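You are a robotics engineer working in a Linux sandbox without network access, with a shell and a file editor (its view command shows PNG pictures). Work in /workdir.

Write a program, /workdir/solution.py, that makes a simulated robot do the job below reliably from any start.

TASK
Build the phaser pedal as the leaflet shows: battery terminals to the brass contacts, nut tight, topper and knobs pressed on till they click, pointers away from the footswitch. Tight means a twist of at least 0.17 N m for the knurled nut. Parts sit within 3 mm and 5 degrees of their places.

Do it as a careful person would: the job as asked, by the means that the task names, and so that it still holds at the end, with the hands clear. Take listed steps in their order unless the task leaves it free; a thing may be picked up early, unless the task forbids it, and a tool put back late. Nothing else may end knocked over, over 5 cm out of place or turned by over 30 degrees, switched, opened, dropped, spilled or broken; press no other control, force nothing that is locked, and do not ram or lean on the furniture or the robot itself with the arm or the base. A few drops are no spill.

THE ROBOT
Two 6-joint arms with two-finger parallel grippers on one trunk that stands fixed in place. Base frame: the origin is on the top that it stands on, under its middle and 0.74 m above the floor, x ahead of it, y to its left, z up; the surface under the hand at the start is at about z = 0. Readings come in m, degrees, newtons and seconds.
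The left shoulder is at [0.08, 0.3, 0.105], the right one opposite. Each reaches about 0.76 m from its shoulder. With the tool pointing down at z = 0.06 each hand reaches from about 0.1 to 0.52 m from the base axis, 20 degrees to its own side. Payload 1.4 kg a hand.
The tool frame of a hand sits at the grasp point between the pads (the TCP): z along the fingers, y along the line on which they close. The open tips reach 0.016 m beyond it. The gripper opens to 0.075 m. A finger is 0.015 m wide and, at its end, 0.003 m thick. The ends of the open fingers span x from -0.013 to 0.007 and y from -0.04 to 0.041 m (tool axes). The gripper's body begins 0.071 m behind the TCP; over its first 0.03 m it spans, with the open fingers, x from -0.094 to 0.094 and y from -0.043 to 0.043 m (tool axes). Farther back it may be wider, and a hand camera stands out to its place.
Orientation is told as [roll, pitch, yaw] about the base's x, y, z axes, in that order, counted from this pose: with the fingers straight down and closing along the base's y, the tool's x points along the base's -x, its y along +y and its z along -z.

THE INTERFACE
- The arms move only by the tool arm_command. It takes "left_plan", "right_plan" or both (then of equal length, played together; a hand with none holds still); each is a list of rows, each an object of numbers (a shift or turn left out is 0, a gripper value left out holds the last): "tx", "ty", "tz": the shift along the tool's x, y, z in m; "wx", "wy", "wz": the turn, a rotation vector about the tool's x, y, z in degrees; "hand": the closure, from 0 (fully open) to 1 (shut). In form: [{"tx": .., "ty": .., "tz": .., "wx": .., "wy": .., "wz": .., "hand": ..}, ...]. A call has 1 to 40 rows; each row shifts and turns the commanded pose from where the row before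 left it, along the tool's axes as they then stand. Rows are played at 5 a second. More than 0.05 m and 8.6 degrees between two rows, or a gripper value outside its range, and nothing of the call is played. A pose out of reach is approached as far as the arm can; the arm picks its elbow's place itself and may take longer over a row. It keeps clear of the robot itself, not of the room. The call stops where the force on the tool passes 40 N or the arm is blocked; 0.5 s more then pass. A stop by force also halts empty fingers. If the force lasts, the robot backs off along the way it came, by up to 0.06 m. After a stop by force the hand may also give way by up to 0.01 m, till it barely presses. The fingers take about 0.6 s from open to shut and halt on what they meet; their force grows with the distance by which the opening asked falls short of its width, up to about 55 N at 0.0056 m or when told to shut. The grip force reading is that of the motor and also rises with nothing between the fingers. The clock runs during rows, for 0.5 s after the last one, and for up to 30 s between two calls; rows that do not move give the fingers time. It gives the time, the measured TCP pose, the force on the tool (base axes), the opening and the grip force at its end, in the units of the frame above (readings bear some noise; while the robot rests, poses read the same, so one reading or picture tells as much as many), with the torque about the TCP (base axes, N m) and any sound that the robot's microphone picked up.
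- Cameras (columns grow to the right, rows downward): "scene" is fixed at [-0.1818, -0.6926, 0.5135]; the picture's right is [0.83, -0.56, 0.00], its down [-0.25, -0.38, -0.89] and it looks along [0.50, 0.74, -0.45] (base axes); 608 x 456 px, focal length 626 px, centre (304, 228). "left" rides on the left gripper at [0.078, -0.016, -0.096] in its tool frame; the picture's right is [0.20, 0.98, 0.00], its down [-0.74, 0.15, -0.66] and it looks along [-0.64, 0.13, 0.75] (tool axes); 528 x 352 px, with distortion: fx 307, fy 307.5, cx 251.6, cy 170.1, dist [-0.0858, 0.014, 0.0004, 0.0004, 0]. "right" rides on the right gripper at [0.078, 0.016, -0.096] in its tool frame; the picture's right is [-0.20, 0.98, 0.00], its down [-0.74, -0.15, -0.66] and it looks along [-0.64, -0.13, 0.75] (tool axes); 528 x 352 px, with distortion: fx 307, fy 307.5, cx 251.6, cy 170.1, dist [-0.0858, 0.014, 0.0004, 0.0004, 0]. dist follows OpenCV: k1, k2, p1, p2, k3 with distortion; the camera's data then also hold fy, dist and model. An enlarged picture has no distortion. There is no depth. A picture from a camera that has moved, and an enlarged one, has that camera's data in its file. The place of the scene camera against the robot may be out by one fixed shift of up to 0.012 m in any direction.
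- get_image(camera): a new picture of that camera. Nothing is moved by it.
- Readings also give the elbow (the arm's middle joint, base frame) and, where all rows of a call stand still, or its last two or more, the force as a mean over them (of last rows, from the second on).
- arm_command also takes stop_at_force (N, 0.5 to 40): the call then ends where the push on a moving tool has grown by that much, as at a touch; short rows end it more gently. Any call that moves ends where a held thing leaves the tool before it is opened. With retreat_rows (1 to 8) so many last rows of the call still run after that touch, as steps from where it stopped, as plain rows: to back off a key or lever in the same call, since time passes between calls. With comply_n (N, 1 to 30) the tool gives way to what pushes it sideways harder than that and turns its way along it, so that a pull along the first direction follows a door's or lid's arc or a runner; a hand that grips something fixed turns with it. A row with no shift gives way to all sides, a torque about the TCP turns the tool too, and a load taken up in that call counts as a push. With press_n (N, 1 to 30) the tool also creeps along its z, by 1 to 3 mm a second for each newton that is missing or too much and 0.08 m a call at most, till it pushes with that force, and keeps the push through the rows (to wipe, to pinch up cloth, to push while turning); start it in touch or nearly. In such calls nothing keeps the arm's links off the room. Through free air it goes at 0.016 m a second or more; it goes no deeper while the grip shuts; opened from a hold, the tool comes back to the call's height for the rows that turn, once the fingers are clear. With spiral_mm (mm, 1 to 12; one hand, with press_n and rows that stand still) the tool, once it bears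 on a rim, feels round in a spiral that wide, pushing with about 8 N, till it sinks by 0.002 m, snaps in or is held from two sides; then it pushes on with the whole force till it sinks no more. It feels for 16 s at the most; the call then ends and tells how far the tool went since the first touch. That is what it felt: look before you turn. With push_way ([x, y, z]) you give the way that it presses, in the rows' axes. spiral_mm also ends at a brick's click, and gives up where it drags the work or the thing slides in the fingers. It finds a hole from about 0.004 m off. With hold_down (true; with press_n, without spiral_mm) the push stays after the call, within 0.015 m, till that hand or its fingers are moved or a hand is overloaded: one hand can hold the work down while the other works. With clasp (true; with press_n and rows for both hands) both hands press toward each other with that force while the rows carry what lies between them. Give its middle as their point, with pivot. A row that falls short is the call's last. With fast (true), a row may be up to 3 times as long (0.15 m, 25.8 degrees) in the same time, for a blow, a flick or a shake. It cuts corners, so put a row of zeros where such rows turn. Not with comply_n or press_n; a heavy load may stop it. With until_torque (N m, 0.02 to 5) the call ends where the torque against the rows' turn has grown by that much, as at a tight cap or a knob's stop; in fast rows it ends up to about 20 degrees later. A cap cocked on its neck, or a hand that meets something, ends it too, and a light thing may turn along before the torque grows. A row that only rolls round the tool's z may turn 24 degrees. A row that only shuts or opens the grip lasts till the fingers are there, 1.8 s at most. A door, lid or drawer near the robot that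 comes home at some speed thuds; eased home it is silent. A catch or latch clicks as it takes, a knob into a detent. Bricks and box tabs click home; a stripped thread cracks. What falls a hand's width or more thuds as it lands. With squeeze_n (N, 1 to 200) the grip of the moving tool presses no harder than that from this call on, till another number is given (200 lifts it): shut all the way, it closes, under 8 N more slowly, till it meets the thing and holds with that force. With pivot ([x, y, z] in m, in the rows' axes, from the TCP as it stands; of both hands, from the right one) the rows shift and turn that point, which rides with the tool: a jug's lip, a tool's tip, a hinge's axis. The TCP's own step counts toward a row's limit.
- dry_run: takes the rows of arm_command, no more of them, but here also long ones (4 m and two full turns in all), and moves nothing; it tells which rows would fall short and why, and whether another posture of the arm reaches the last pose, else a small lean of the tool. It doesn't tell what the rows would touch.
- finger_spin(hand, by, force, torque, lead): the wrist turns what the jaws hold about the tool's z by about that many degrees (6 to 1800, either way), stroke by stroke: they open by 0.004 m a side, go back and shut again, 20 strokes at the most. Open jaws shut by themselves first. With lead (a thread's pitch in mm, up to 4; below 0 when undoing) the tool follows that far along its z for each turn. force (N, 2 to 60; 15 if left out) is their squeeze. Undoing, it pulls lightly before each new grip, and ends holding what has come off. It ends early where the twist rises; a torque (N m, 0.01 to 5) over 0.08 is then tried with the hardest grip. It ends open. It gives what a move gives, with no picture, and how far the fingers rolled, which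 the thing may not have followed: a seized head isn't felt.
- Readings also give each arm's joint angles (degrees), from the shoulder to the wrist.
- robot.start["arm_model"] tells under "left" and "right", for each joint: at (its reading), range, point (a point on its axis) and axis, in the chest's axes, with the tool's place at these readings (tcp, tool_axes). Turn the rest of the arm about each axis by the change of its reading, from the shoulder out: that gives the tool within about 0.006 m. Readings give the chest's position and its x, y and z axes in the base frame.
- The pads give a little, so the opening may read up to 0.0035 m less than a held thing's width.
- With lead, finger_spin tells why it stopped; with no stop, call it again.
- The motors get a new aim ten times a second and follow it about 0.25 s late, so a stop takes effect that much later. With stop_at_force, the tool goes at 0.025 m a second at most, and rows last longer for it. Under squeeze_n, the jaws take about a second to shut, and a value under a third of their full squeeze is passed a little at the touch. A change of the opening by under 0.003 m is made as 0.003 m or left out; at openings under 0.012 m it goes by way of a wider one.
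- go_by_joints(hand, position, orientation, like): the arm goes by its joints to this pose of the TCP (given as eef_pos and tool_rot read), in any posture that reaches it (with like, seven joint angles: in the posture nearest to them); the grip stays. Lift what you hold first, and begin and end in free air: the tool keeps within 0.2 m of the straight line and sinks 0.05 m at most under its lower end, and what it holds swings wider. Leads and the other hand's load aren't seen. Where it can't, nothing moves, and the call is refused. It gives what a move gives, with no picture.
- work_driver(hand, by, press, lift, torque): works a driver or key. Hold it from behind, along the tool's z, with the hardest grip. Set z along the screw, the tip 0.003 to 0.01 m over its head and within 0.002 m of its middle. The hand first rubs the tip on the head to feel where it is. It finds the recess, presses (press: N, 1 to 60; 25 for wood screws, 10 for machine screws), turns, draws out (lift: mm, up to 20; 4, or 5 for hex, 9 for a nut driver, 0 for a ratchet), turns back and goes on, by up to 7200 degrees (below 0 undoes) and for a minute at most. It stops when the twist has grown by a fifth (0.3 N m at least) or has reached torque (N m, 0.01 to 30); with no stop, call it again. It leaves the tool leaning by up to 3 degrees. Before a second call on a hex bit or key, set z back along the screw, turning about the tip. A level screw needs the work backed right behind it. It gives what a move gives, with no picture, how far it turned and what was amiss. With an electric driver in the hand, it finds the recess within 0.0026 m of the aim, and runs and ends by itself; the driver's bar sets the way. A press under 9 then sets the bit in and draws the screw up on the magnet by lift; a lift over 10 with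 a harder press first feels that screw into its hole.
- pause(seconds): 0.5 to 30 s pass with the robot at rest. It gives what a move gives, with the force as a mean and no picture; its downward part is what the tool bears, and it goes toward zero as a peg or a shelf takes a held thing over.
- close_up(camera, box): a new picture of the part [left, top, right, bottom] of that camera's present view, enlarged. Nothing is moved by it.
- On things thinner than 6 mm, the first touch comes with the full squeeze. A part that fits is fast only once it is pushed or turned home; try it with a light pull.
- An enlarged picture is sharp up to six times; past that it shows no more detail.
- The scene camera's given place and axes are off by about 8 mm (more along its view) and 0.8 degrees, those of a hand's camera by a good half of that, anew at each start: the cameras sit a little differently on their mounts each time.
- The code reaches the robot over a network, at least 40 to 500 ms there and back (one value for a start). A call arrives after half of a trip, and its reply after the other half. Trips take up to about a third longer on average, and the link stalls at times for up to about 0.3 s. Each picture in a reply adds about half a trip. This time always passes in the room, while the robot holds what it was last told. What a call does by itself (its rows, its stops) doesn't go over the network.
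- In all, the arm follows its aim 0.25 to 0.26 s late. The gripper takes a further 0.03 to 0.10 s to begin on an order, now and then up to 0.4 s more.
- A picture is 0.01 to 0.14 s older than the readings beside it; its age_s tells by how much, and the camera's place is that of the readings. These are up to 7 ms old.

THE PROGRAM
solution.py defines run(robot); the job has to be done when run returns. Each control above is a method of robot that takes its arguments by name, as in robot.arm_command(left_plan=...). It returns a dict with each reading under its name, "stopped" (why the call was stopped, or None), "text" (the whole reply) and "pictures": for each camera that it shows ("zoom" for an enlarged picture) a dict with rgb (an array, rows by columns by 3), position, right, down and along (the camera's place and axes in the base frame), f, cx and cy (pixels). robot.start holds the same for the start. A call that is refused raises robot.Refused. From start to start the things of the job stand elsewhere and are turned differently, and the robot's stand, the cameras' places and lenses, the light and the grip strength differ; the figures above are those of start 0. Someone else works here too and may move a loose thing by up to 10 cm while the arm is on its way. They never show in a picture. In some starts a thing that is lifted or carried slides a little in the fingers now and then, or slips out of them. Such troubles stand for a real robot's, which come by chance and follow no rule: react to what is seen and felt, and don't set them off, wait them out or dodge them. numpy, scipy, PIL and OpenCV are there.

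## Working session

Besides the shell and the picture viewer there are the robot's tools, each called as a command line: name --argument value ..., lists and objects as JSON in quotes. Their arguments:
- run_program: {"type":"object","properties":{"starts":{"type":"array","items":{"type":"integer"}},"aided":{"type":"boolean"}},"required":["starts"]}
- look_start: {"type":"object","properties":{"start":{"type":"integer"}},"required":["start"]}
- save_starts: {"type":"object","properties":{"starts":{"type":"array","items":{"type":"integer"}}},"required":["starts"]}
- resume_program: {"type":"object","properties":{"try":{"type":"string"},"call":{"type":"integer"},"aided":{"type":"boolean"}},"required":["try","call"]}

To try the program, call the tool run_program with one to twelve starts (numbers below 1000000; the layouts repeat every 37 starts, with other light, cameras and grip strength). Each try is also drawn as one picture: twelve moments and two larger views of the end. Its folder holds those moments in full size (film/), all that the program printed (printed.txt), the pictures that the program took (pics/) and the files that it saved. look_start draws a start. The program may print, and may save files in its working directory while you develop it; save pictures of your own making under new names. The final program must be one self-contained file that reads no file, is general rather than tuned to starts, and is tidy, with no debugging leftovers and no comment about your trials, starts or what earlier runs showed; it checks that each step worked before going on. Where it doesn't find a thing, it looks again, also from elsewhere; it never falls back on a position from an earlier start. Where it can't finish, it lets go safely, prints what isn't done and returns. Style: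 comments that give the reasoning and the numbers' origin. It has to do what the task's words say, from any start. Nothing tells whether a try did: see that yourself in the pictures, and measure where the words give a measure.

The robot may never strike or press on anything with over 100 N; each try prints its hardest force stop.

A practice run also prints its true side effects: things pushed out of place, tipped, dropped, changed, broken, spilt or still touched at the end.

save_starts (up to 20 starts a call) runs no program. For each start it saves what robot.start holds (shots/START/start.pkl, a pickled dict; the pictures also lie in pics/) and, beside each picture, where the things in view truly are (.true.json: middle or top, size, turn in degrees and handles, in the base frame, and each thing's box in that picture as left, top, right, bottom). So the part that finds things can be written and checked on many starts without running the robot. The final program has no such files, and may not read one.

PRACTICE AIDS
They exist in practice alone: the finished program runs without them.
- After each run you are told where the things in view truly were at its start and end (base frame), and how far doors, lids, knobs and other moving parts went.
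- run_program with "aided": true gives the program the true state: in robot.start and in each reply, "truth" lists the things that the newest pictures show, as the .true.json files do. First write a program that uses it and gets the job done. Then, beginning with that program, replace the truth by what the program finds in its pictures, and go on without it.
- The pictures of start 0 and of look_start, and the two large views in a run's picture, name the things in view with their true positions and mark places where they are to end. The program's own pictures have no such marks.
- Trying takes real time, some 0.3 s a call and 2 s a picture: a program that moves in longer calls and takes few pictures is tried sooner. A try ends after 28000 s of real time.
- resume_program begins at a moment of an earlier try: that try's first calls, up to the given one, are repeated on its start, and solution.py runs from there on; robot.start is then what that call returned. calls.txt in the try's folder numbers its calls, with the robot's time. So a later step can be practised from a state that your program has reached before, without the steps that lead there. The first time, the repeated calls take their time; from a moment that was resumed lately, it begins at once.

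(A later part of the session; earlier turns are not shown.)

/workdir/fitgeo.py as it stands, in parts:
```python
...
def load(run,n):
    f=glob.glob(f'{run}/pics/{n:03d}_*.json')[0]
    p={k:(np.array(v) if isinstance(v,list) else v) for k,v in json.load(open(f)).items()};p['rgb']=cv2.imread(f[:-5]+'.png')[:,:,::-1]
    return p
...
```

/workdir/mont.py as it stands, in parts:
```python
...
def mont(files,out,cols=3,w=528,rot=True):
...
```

```bash
cd /workdir && cat tmp/t3.py tmp/mock.py tmp/t1.py; ls runs; ls runs/013_start*/ | head -40; cat fitgeo.py | head -60
```

```text
from t1 import *
import builtins
LV=int(sys.argv[1]) if len(sys.argv)>1 else 0
def trace(msg,pic=None,s=None,level=1):
    if level<=LV:print(msg)
builtins.trace=trace
for d in sorted(glob.glob('runs/013*'+(sys.argv[2] if len(sys.argv)>2 else ''))):
    st,log=pickle.load(open(d+'/log.pkl','rb'))
    class Rb: start=st
    b=Belief();A={h:Arm(Rb,b,h) for h in('left','right')}
    T=[Thing(b,n,k) for n,k in [('base',BASE),('board',BOARD),('battery',BATTERY),('jack',JACK),('jack',JACK),('shell',SHELL),('nut',NUT),('topper',TOPPER),('knob',RED_KNOB),('knob',BLACK_KNOB),('knob',CREAM_KNOB)]]
    E=Eyes(b,list(A.values()),T);msg=d[-7:]+' ';t0=time.time()
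    for side,tag,data,truth,q,op in log:
        a=A[side];a.note(camera_pose(data)@inv(a.told_mount),q);pic=Picture(data,a.camera)
        def fake(box,pic=pic,a=a,tag=tag,side=side):
            src=[l for l in log if l[0]==side and l[1]==('A1' if tag=='A' else tag)][0][2]
            if box is None:return pic
            f0=a.lens['f'];c0=np.array([a.lens['cx'],a.lens['cy']]);b=(np.reshape(box,(2,2))-c0)/f0
            u=b*src['f']+[src['cx'],src['cy']]
            if u.min()<-20 or (u[1]-[528,352]).max()>20: src=data;u=b*src['f']+[src['cx'],src['cy']]
            u=np.clip(np.round(u),0,[528,352]).astype(int);u[1]=u[0]+(u[1]-u[0])//2*2
            return Picture(dict(rgb=src['rgb'][u[0,1]:u[1,1],u[0,0]:u[1,0]],f=src['f'],cx=src['cx']-u[0,0],cy=src['cy']-u[0,1]),a.camera)
        a.picture=fake
        if tag=='A':E.see_fingers(a,pic)
        for t in T:
            if t.found: E.see(pic,t)
        for t in ([T[0]] if tag=='B' else T[1:5] if side=='left' else T[5:]):
            if not t.found:
                if E.search(a,pic,t): t.tag=side[0]+tag
    tr={tuple(t['centre']):t for l in log for t in l[3] if t['name'] in NM}.values()
    for t in T:
        if not t.found: msg+=f'{t.name} MISSING | ';continue
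        g=min((gap(t.pose(),truthpose(x)) for x in tr if NM[x['name']]==t.name),key=lambda g:norm(g[:2]))
        msg+=f'{t.name[:4]} {t.tag} {g[0]:.0f},{g[1]:.0f},{g[2]:.0f},{wrap(g[5],t.kind.period or 360)*(t.name!="topper"):.0f} | '
    print(msg,f'{time.time()-t0:.0f}s')
import pickle,runpy,numpy as np,os
os.chdir('/tmp')
M=runpy.run_path('/workdir/solution.py');Rotation=M['Rotation']
class Mock:
    def __init__(s):
        s.start=pickle.load(open('/workdir/shots/8/start.pkl','rb'));s.T={};s.st=dict(s.start)
        for h in('left','right'):
            r=s.start[h+'_tool_rot'];s.T[h]=M['hand_pose'](1000*np.array(s.start[h+'_eef_pos']),r[2],r[1],r[0])
        s.m={h:M['inv'](s.T[h])@M['camera_pose'](s.start['pictures'][h]) for h in s.T};s.t=0
    def arm_command(s,**k):
        for h in s.T:
            for r in k.get(h+'_plan',[]):
                t=np.array([r[a] for a in('tx','ty','tz')]);w=np.array([r[a] for a in('wx','wy','wz')])
                assert np.linalg.norm(t)<.05 and np.linalg.norm(w)<8.6,(t,w)
                D=np.eye(4);D[:3,3]=t*1000;D[:3,:3]=Rotation.from_rotvec(w,degrees=True).as_matrix();s.T[h]=s.T[h]@D;s.t+=.2
            s.st[h+'_eef_pos']=s.T[h][:3,3]/1000;s.st[h+'_tool_rot']=Rotation.from_matrix((s.T[h]@M['DOWN'])[:3,:3]).as_euler('xyz',degrees=True)
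        print(round(s.t,1),{h:(s.st[h+'_eef_pos'].round(3),s.st[h+'_tool_rot'].round(1)) for h in s.T})
        return dict(s.st)
    def close_up(s,camera,box):
        C=s.T[camera]@s.m[camera]
        return {'pictures':{'zoom':dict(s.start['pictures'][camera],position=C[:3,3]/1000,right=C[:3,0],down=C[:3,1],along=C[:3,2])}}
M['run'](Mock())
import sys;sys.path.insert(0,'/workdir/src');sys.path.insert(0,'/workdir')
from f_eyes import *
import pickle,glob,time
from fitgeo import draw,sheet
np.set_printoptions(precision=2,suppress=True,linewidth=200)
SH=dict(base=base_shape(),jack=jack_shape(),battery=battery_shape(),board=board_shape(),shell=shell_shape(),nut=nut_shape(),topper=topper_shape(),knob=knob_shape())
NM={'pedal base':'base','pedal jack':'jack','block battery':'battery','phaser circuit board':'board','pedal shell':'shell','knurled nut':'nut','footswitch topper':'topper','pointer knob':'knob'}
def truthpose(t):
    n=NM[t['name']];T=pose((t['centre'][0]*1000,t['centre'][1]*1000,t['foot_top_z'][0]*1000),t['yaw']+(0 if n in('nut','topper') else 90))
    if n=='jack': T=T@pose((0,4.4,0))
    if n=='battery': T=T@pose((0,0.7,0))
    return T
def learn(b,f,cam,s):
    rel=inv(s.camera)@s.at
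    b.learn(f.rates_from(cam),s.sureness,lambda:gap(cam.pose()@rel,f.pose()))
if __name__=='__main__':
  ims=[];out=[]
  for d in sorted(glob.glob('runs/013*')):
    st,log=pickle.load(open(d+'/log.pkl','rb'))
    class Rb: start=st
    b=Belief();A={h:Arm(Rb,b,h) for h in('left','right')};F={}
    for side,tag,data,truth,q,op in log:
        a=A[side];a.note(camera_pose(data)@inv(a.told_mount),q);pic=Picture(data,a.camera);g=gripper_shape(op);msg=''
        if tag=='A':
            t0=time.time();rates=-lever(a.pose()[:3,3]-a.camera.pose()[:3,3])@a.camera.rates()+a.rates()
            s=Sighting(pic,g,a.pose(),rates@b.cov@rates.T,[]).lock().fit();rel=inv(s.camera)@s.at
            b.learn(rates,s.sureness*.3,lambda:gap(a.camera.pose()@rel,a.pose()))
            msg+=f'fing {s.rough:.2f} {s.match:.2f} {gap(a.camera.local,a.told_mount)} {time.time()-t0:.1f}s '
        ts=[t for t in truth if t['name'] in NM];ts.sort(key=lambda t:-max(t['size']))
        for t in ts:
            key=(NM[t['name']],tuple(t['centre']))
            if key not in F: F[key]=Frame(b,None,truthpose(t),[.5,.5,.4,.1,.1,.5])
        for t in ts:
            key=(NM[t['name']],tuple(t['centre']));f=F[key]
            scr=[(g,a.pose(),1.)]+[(SH[k[0]],o.pose(),0.) for k,o in F.items() if o is not f]
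            s=Sighting(pic,SH[key[0]],f.pose(),f.doubt_from(a.camera),scr).lock().lock().fit()
            if s.length>40:
                msg+=f'{key[0][:4]} {s.rough:.2f}/{s.match:.2f}/{s.surprise():.0f} '
                if s.match>.45 and s.surprise()<40: learn(b,f,a.camera,s)
        print(d[-7:],side[0],tag,int(pic.f),msg)
        items=[(SH[k[0]],o.pose()) for k,o in F.items()]
        out.append((d,side,tag,data,a.camera.pose(),a.pose(),op,{k:o.pose() for k,o in F.items()}))
        if tag!='A1':ims.append(draw(pic,a.camera.pose(),[(g,a.pose())]+items,1))
    print('   ',A['left'].offsets,A['right'].offsets)
  sheet(ims[16:28],'tmp/a.png',4);pickle.dump(out,open('tmp/survey.pkl','wb'))
002_start1
003_start1
004_start8
005_start8
006_start8
007_start3
007_start8
008_start8
009_start12
010_start12
011_start0
011_start1
012_start10
012_start11
012_start13
012_start2
012_start37
012_start4
012_start5
012_start6
012_start7
012_start9
013_start10
013_start13
013_start15
013_start18
013_start2
013_start37
013_start5
013_start7
runs/013_start10/:
calls.txt
film
film.png
log.pkl
pics
printed.txt
solution.py

runs/013_start13/:
calls.txt
film
film.png
log.pkl
pics
printed.txt
solution.py

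runs/013_start15/:
calls.txt
film
film.png
log.pkl
pics
printed.txt
solution.py

runs/013_start18/:
calls.txt
film
film.png
log.pkl
pics
printed.txt
solution.py

runs/013_start2/:
calls.txt
film
film.png
import sys;sys.path.insert(0,'/workdir/src')
from b_edges import *
import json,glob,pickle
from scipy.optimize import least_squares
np.set_printoptions(precision=2,suppress=True,linewidth=200)
def load(run,n):
    f=glob.glob(f'{run}/pics/{n:03d}_*.json')[0]
    p={k:(np.array(v) if isinstance(v,list) else v) for k,v in json.load(open(f)).items()};p['rgb']=cv2.imread(f[:-5]+'.png')[:,:,::-1]
    return p
def campose(p):
    T=np.eye(4);u,_,vt=np.linalg.svd(np.array([p['right'],p['down'],p['along']]).T);T[:3,:3]=u@vt;T[:3,3]=np.array(p['position'])*1000;return T
def draw(pic,cam,items,scale=2,dots=True):
    im=cv2.resize(pic.rgb[:,:,::-1],None,fx=scale,fy=scale,interpolation=cv2.INTER_CUBIC)
    im=np.clip(255*(im/255.)**0.7,0,255).astype('u1')
    for k,(sh,at) in enumerate(items):
        o=Outline(pic,cam,sh,at,[(a,b,-0.12) for j,(a,b) in enumerate(items) if j!=k],3)
        for u in (o.pixels+.5)*scale-.5: cv2.circle(im,tuple(np.round(u*4).astype(int)),3,[(0,255,0),(255,255,0),(255,0,255),(0,0,255)][k%4],-1,cv2.LINE_AA,2)
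    return im
def fitgeo(maker,P,free,pics,cams,sched,prior=1.5):
    """cams: dict key->pose in the object frame"""
    P=dict(P);P0=dict(P);keys=list(cams);I=np.eye(4)
    for spread,usefree in sched:
        sh=maker(P);O=[]
        for pic in pics:
            o=Outline(pic,cams[pic.camera],sh,I,[]);o.sp=np.maximum(spread*pic.f/o.depth,0.8);o.find_edges(pic,int(np.ceil(2.5*o.sp.max())));O.append(o)
        fr=free if usefree else []
        for it in range(3):
            def pix(P,cams,only=None):
                sh=maker(P);out=[];seg={}
                for pic,o in zip(pics,O):
                    c=cams[pic.camera]
                    if pic.camera not in seg: seg[pic.camera]=sh.segments(c[:3,3])
                    A,B,_=seg[pic.camera]
                    out.append(pic.project(c,A[o.index]+o.part[:,None]*(B-A)[o.index])[0])
                return out
            def val(P,cams): return np.concatenate([(u*o.normals).sum(1) for u,o in zip(pix(P,cams),O)])
            m=[o.match(u,o.sp) for u,o in zip(pix(P,cams),O)];r=np.concatenate([a for a,b in m]);w=np.concatenate([b for a,b in m])
            v0=val(P,cams);J=[]
            for k in fr: J.append((val({**P,k:P[k]+0.01},cams)-v0)/0.01)
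            for k in keys:
                for d in np.eye(6): J.append((val(P,{**cams,k:nudge(cams[k],d*0.01)})-v0)/0.01)
            J=np.array(J).T;H=J.T@(J*w[:,None]);g=J.T@(w*r)
            reg=np.r_[np.full(len(fr),4/prior**2),np.tile([.05,.05,.05,.3,.3,.3],len(keys))]
            g[:len(fr)]+=reg[:len(fr)]*np.array([P0[k]-P[k] for k in fr])
            x=np.linalg.solve(H+np.diag(reg),g)
            for i,k in enumerate(fr):P[k]+=x[i]
            for i,k in enumerate(keys):cams[k]=nudge(cams[k],x[len(fr)+6*i:][:6])
        print(spread,'rms',np.sqrt((w*r*r).sum()/w.sum()).round(2),'inl',(w.sum()/sum(o.weights.sum() for o in O)).round(2))
    print({k:round(float(v),2) for k,v in P.items()})
    return P,cams
def sheet(ims,out,cols=2):
    ims=[cv2.resize(i[::-1,::-1],(ims[0].shape[1],ims[0].shape[0])) for i in ims]
    while len(ims)%cols: ims.append(ims[0]*0)
    cv2.imwrite(out,np.vstack([np.hstack(ims[i:i+cols]) for i in range(0,len(ims),cols)]))
def respmaps(pic,blur):
    gx=cv2.Sobel(pic.log,-1,1,0)/8;gy=cv2.Sobel(pic.log,-1,0,1)/8;out=[]
    for k in range(8):
        c,s=np.cos(k*np.pi/8),np.sin(k*np.pi/8)
        a=np.maximum(np.linalg.norm(c*gx+s*gy,axis=2)-np.linalg.norm(-s*gx+c*gy,axis=2),0).astype('f4')
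        a=a*a/(a*a+.03**2)
```

View /workdir/start0/pics/000_scene.png

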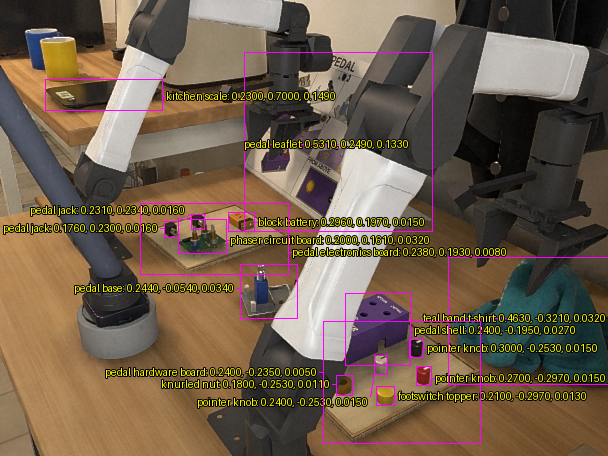

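```bash
cd /workdir && head -c 3000 tmp/layouts.txt; echo; python3 - <<'E'
import pickle,json,glob
t=json.load(open(sorted(glob.glob('shots/0/pics/*scene*.true.json'))[0]))
print(json.dumps(t)[:3000])
st=pickle.load(open('shots/0/start.pkl','rb'));print(st.keys());print(st['text'][:1500])
E
cat runs/013_start2/calls.txt
```

```text
0 [-0.1818 -0.6926  0.5135] 626.4 [0.4, 0.2962, 0.1086] [0.3988, -0.2964, 0.1187] [0.0001, -0.0001, 0.105] 307.0 307.0
     pedal base [0.244, -0.054, 0.034] [0.064, 0.15, 0.067] -108.0
     pedal jack [0.176, 0.23, 0.016] [0.027, 0.016, 0.02] -86.0
     pedal jack [0.231, 0.234, 0.016] [0.027, 0.016, 0.02] -86.0
     block battery [0.296, 0.197, 0.015] [0.046, 0.026, 0.017] -86.0
     phaser circuit board [0.2, 0.161, 0.032] [0.046, 0.068, 0.034] -86.0
     pedal shell [0.24, -0.195, 0.027] [0.058, 0.144, 0.042] -90.0
     knurled nut [0.18, -0.253, 0.011] [0.025, 0.025, 0.009] 0.0
     footswitch topper [0.21, -0.297, 0.013] [0.02, 0.02, 0.014] 0.0
     pointer knob [0.24, -0.253, 0.015] [0.016, 0.016, 0.017] -90.0
     pointer knob [0.27, -0.297, 0.015] [0.016, 0.016, 0.017] -90.0
     pointer knob [0.3, -0.253, 0.015] [0.016, 0.016, 0.017] -90.0
     pedal leaflet [0.531, 0.249, 0.133] [0.42, 0.193, 0.265] -94.0
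     pedal hardware board [0.24, -0.235, 0.005] [0.18, 0.2, 0.009] -90.0
     pedal electronics board [0.238, 0.193, 0.008] [0.17, 0.2, 0.015] -86.0
1 [-0.518   0.9573  0.6442] 626.4 [0.398, 0.2959, 0.112] [0.3985, -0.2966, 0.1187] [-0.0, 0.0001, 0.105] 307.0 307.0
     pedal base [0.302, -0.036, 0.034] [0.064, 0.15, 0.067] -93.0
     pedal jack [0.233, 0.246, 0.016] [0.027, 0.016, 0.02] -68.0
     pedal jack [0.284, 0.267, 0.016] [0.027, 0.016, 0.02] -68.0
     block battery [0.358, 0.253, 0.015] [0.046, 0.026, 0.017] -68.0
     phaser circuit board [0.278, 0.188, 0.032] [0.046, 0.068, 0.034] -68.0
     pedal shell [0.291, -0.143, 0.027] [0.058, 0.144, 0.042] -90.0
     knurled nut [0.231, -0.2, 0.011] [0.025, 0.025, 0.009] 0.0
     footswitch topper [0.261, -0.244, 0.013] [0.02, 0.02, 0.014] 0.0
     pointer knob [0.321, -0.245, 0.015] [0.016, 0.016, 0.017] -90.0
     pedal electronics board [0.304, 0.231, 0.008] [0.17, 0.2, 0.015] -68.0
     pedal leaflet [0.595, 0.293, 0.133] [0.42, 0.193, 0.265] -91.0
     pedal hardware board [0.291, -0.183, 0.005] [0.18, 0.2, 0.009] -90.0
2 [-0.2036  0.2677  1.3153] 626.4 [0.3979, 0.296, 0.112] [0.3987, -0.2967, 0.119] [0.0001, 0.0, 0.1048] 307.0 307.0
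     pedal base [0.268, -0.058, 0.034] [0.064, 0.15, 0.067] -69.0
     pedal jack [0.236, 0.237, 0.016] [0.027, 0.016, 0.02] -102.0
     pedal jack [0.289, 0.226, 0.016] [0.027, 0.016, 0.02] -102.0
     block battery [0.343, 0.173, 0.015] [0.046, 0.026, 0.017] -102.0
     phaser circuit board [0.241, 0.164, 0.032] [0.046, 0.068, 0.034] -102.0
     pedal shell [0.296, -0.201, 0.027] [0.058, 0.144, 0.042] -88.0
     knurled nut [0.238, -0.261, 0.011] [0.025, 0.025, 0.009] 2.0
     footswitch topper [0.269, -0.304, 0.013] [0.02, 0.02, 0.014] 2.0
     pointer knob [0.298, -0.259, 0.015] [0.016, 0.016, 0.017] -88.0
     pointer knob [0.329, -0.302, 0.015] [0.016, 0.016, 0.017] -88.0
     pointer knob [0.358, -0.258, 0.015] [0.016, 0.016, 0.017] -88.0
     pedal hardware board [0.297, -0.241, 0.005] [0.18, 0.2, 0.009] -88.0
     pedal electronics board
{"time_s": 0.0, "things": [{"name": "pedal base", "centre": [0.244, -0.054, 0.034], "size": [0.064, 0.15, 0.067], "yaw": -108.0, "tilt": 0, "foot_top_z": [0.0, 0.067], "box": [240, 264, 297, 318]}, {"name": "pedal jack", "centre": [0.176, 0.23, 0.016], "size": [0.027, 0.016, 0.02], "yaw": -86.0, "tilt": 0, "foot_top_z": [0.006, 0.026], "box": [164, 221, 178, 237]}, {"name": "pedal jack", "centre": [0.231, 0.234, 0.016], "size": [0.027, 0.016, 0.02], "yaw": -86.0, "tilt": 0, "foot_top_z": [0.006, 0.026], "box": [191, 214, 204, 229]}, {"name": "block battery", "centre": [0.296, 0.197, 0.015], "size": [0.046, 0.026, 0.017], "yaw": -86.0, "tilt": 0, "foot_top_z": [0.006, 0.023], "box": [228, 212, 254, 231]}, {"name": "phaser circuit board", "centre": [0.2, 0.161, 0.032], "size": [0.046, 0.068, 0.034], "yaw": -86.0, "tilt": 0, "foot_top_z": [0.015, 0.049], "box": [178, 219, 226, 253]}, {"name": "pedal shell", "centre": [0.24, -0.195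, 0.027], "size": [0.058, 0.144, 0.042], "yaw": -90.0, "tilt": 0, "foot_top_z": [0.006, 0.048], "box": [345, 293, 410, 365]}, {"name": "knurled nut", "centre": [0.18, -0.253, 0.011], "size": [0.025, 0.025, 0.009], "yaw": 0.0, "tilt": 0, "foot_top_z": [0.006, 0.015], "box": [336, 375, 352, 395]}, {"name": "footswitch topper", "centre": [0.21, -0.297, 0.013], "size": [0.02, 0.02, 0.014], "yaw": 0.0, "tilt": 0, "foot_top_z": [0.006, 0.02], "box": [376, 386, 394, 405]}, {"name": "pointer knob", "centre": [0.24, -0.253, 0.015], "size": [0.016, 0.016, 0.017], "yaw": -90.0, "tilt": 0, "foot_top_z": [0.006, 0.023], "box": [374, 355, 387, 374]}, {"name": "pointer knob", "centre": [0.27, -0.297, 0.015], "size": [0.016, 0.016, 0.017], "yaw": -90.0, "tilt": 0, "foot_top_z": [0.006, 0.023], "box": [416, 366, 431, 385]}, {"name": "pointer knob", "centre": [0.3, -0.253, 0.015], "size": [0.016, 0.016, 0.017], "yaw": -90.0, "tilt": 0, "foot_top_z": [0.006, 0.023], "box": [409, 339, 423, 357]}, {"name": "teal band t-shirt", "centre": [0.463, -0.321, 0.032], "corners": [[0.392, -0.221, 0.004], [0.362, -0.27, 0.004], [0.51, -0.438, 0.008], [0.562, -0.365, 0.002]], "top_z": 0.111, "own_corners": [[0.384, -0.325, 0.001], [0.456, -0.317, 0.001], [0.512, -0.419, 0.001], [0.408, -0.244, 0.001]], "lies_open": 0.21, "neck": [0.547, -0.343, 0.005], "box": [448, 257, 608, 384]}, {"name": "pedal leaflet", "centre": [0.531, 0.249, 0.133], "size": [0.42, 0.193, 0.265], "yaw": -94.0, "tilt": 0, "foot_top_z": [0.0, 0.265], "box": [244, 52, 432, 231]}, {"name": "pedal hardware board", "centre": [0.24, -0.235, 0.005], "size": [0.18, 0.2, 0.009], "yaw": -90.0, "tilt": 0, "foot_top_z": [0.0, 0.009], "box": [323, 321, 480, 443]}, {"name": "pedal electronics board", "centre": [0.238, 0.193, 0.008], "size": [0.17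, 0.2, 0.015], "yaw": -86.0, "tilt": 0, "foot_top_z": [0.0, 0.015], "box": [140, 203, 288, 274]}, {"name": "kitchen scale", "centre": [0.23, 0.7, 0.149], "size": [0.17, 0.22, 0.018], "yaw": -90.0, "tilt": 0, "foot_top_z": [0.14, 0.158], "box": [45, 79, 162
dict_keys(['stopped', 'text', 'time_s', 'left_eef_pos', 'left_tool_rot', 'left_force', 'left_moment', 'left_gripper_width', 'left_grip_force', 'left_joint angles', 'left_elbow', 'right_eef_pos', 'right_tool_rot', 'right_force', 'right_moment', 'right_gripper_width', 'right_grip_force', 'right_joint angles', 'right_elbow', 'chest position', 'chest axes', 'pictures', 'arm_model'])
time_s: 0.0
left_eef_pos: [0.4, 0.2962, 0.1086]
left_tool_rot: [-0.4, 0.6, 0.0]
left_force: [0.2, -0.3, -0.5]
left_moment: [-0.04, 0.01, 0.01]
left_gripper_width: 0.0749
left_grip_force: 0.0
left_joint angles: [0.4, 25.7, 0.0, 76.9, 78.0, 89.6, 0.4]
left_elbow: [0.1941, 0.299, 0.3432]
right_eef_pos: [0.3988, -0.2964, 0.1187]
right_tool_rot: [0.4, 1.8, 0.1]
right_force: [0.1, -0.1, 0.3]
right_moment: [0.02, -0.01, -0.01]
right_gripper_width: 0.0749
right_grip_force: 0.1
right_joint angles: [0.4, 26.6, 0.0, 73.3, 81.8, 89.6, 0.3]
right_elbow: [0.198, -0.2991, 0.341]
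chest position: [0.0001, -0.0001, 0.105]
chest axes: [[1.0, 0.0, 0.0], [0.0, 1.0, 0.0], [0.0, 0.0, 1.0]]
1 3.1 s arm_command
2 3.5 s close_up
3 3.9 s close_up
4 7.3 s arm_command
5 7.6 s close_up
6 10.7 s arm_command
7 14.2 s arm_command
8 14.5 s close_up
9 14.9 s close_up
10 18.3 s arm_command
11 18.6 s close_up
```

```bash
cd /workdir && ls runs/013_start2/pics runs/007_start8/pics | head -80; cat mont.py
```

```text
runs/007_start8/pics:
000_left.json
000_left.png
000_right.json
000_right.png
000_scene.json
000_scene.png
003_zoom.json
003_zoom.png
006_zoom.json
006_zoom.png
008_zoom.json
008_zoom.png
012_zoom.json
012_zoom.png
015_zoom.json
015_zoom.png
017_zoom.json
017_zoom.png
021_zoom.json
021_zoom.png
024_zoom.json
024_zoom.png
026_zoom.json
026_zoom.png
029_zoom.json
029_zoom.png
031_zoom.json
031_zoom.png
034_zoom.json
034_zoom.png
036_zoom.json
036_zoom.png
040_zoom.json
040_zoom.png
043_zoom.json
043_zoom.png
045_zoom.json
045_zoom.png
047_zoom.json
047_zoom.png
050_zoom.json
050_zoom.png
052_zoom.json
052_zoom.png
055_zoom.json
055_zoom.png
057_zoom.json
057_zoom.png
059_zoom.json
059_zoom.png
062_zoom.json
062_zoom.png
064_zoom.json
064_zoom.png
067_zoom.json
067_zoom.png
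069_zoom.json
069_zoom.png
072_zoom.json
072_zoom.png
074_zoom.json
074_zoom.png
077_zoom.json
077_zoom.png
079_zoom.json
079_zoom.png
082_zoom.json
082_zoom.png
086_zoom.json
086_zoom.png
088_zoom.json
088_zoom.png
090_zoom.json
090_zoom.png
093_zoom.json
093_zoom.png
095_zoom.json
095_zoom.png
097_zoom.json
import cv2,sys,glob,numpy as np,os
def mont(files,out,cols=3,w=528,rot=True):
    ims=[]
    for f in files:
        im=cv2.imread(f) if isinstance(f,str) else f
        if rot: im=im[::-1,::-1].copy()
        im=cv2.resize(im,(w,int(w*2/3)),interpolation=cv2.INTER_AREA if im.shape[1]>w else cv2.INTER_CUBIC)
        if isinstance(f,str): cv2.putText(im,os.path.basename(f)[:-4],(5,18),0,0.55,(0,255,255),1)
        ims.append(im)
    while len(ims)%cols: ims.append(np.zeros_like(ims[0]))
    cv2.imwrite(out,np.vstack([np.hstack(ims[i:i+cols]) for i in range(0,len(ims),cols)]))
if __name__=='__main__':
    d=sys.argv[1];fs=sorted(glob.glob(d+'/pics/*.png'))
    sel=[f for n in sys.argv[3].split(',') for f in fs if int(os.path.basename(f).split('_')[0])==int(n)]
    mont(sel,sys.argv[2],int(sys.argv[4]) if len(sys.argv)>4 else 3,int(sys.argv[5]) if len(sys.argv)>5 else 528)
```

```bash
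cd /workdir && python3 mont.py runs/007_start8 tmp/a.png 3,6,8,12,15,17,29,40,43 3 528; python3 - <<'E'
import cv2,glob
fs=sorted(glob.glob('/workdir/runs/013_start2/pics/*zoom.png'))
import sys;sys.path.insert(0,'/workdir')
from mont import mont
mont(fs,'/workdir/tmp/b.png',3,528)
E
```

```text
(no output)
```

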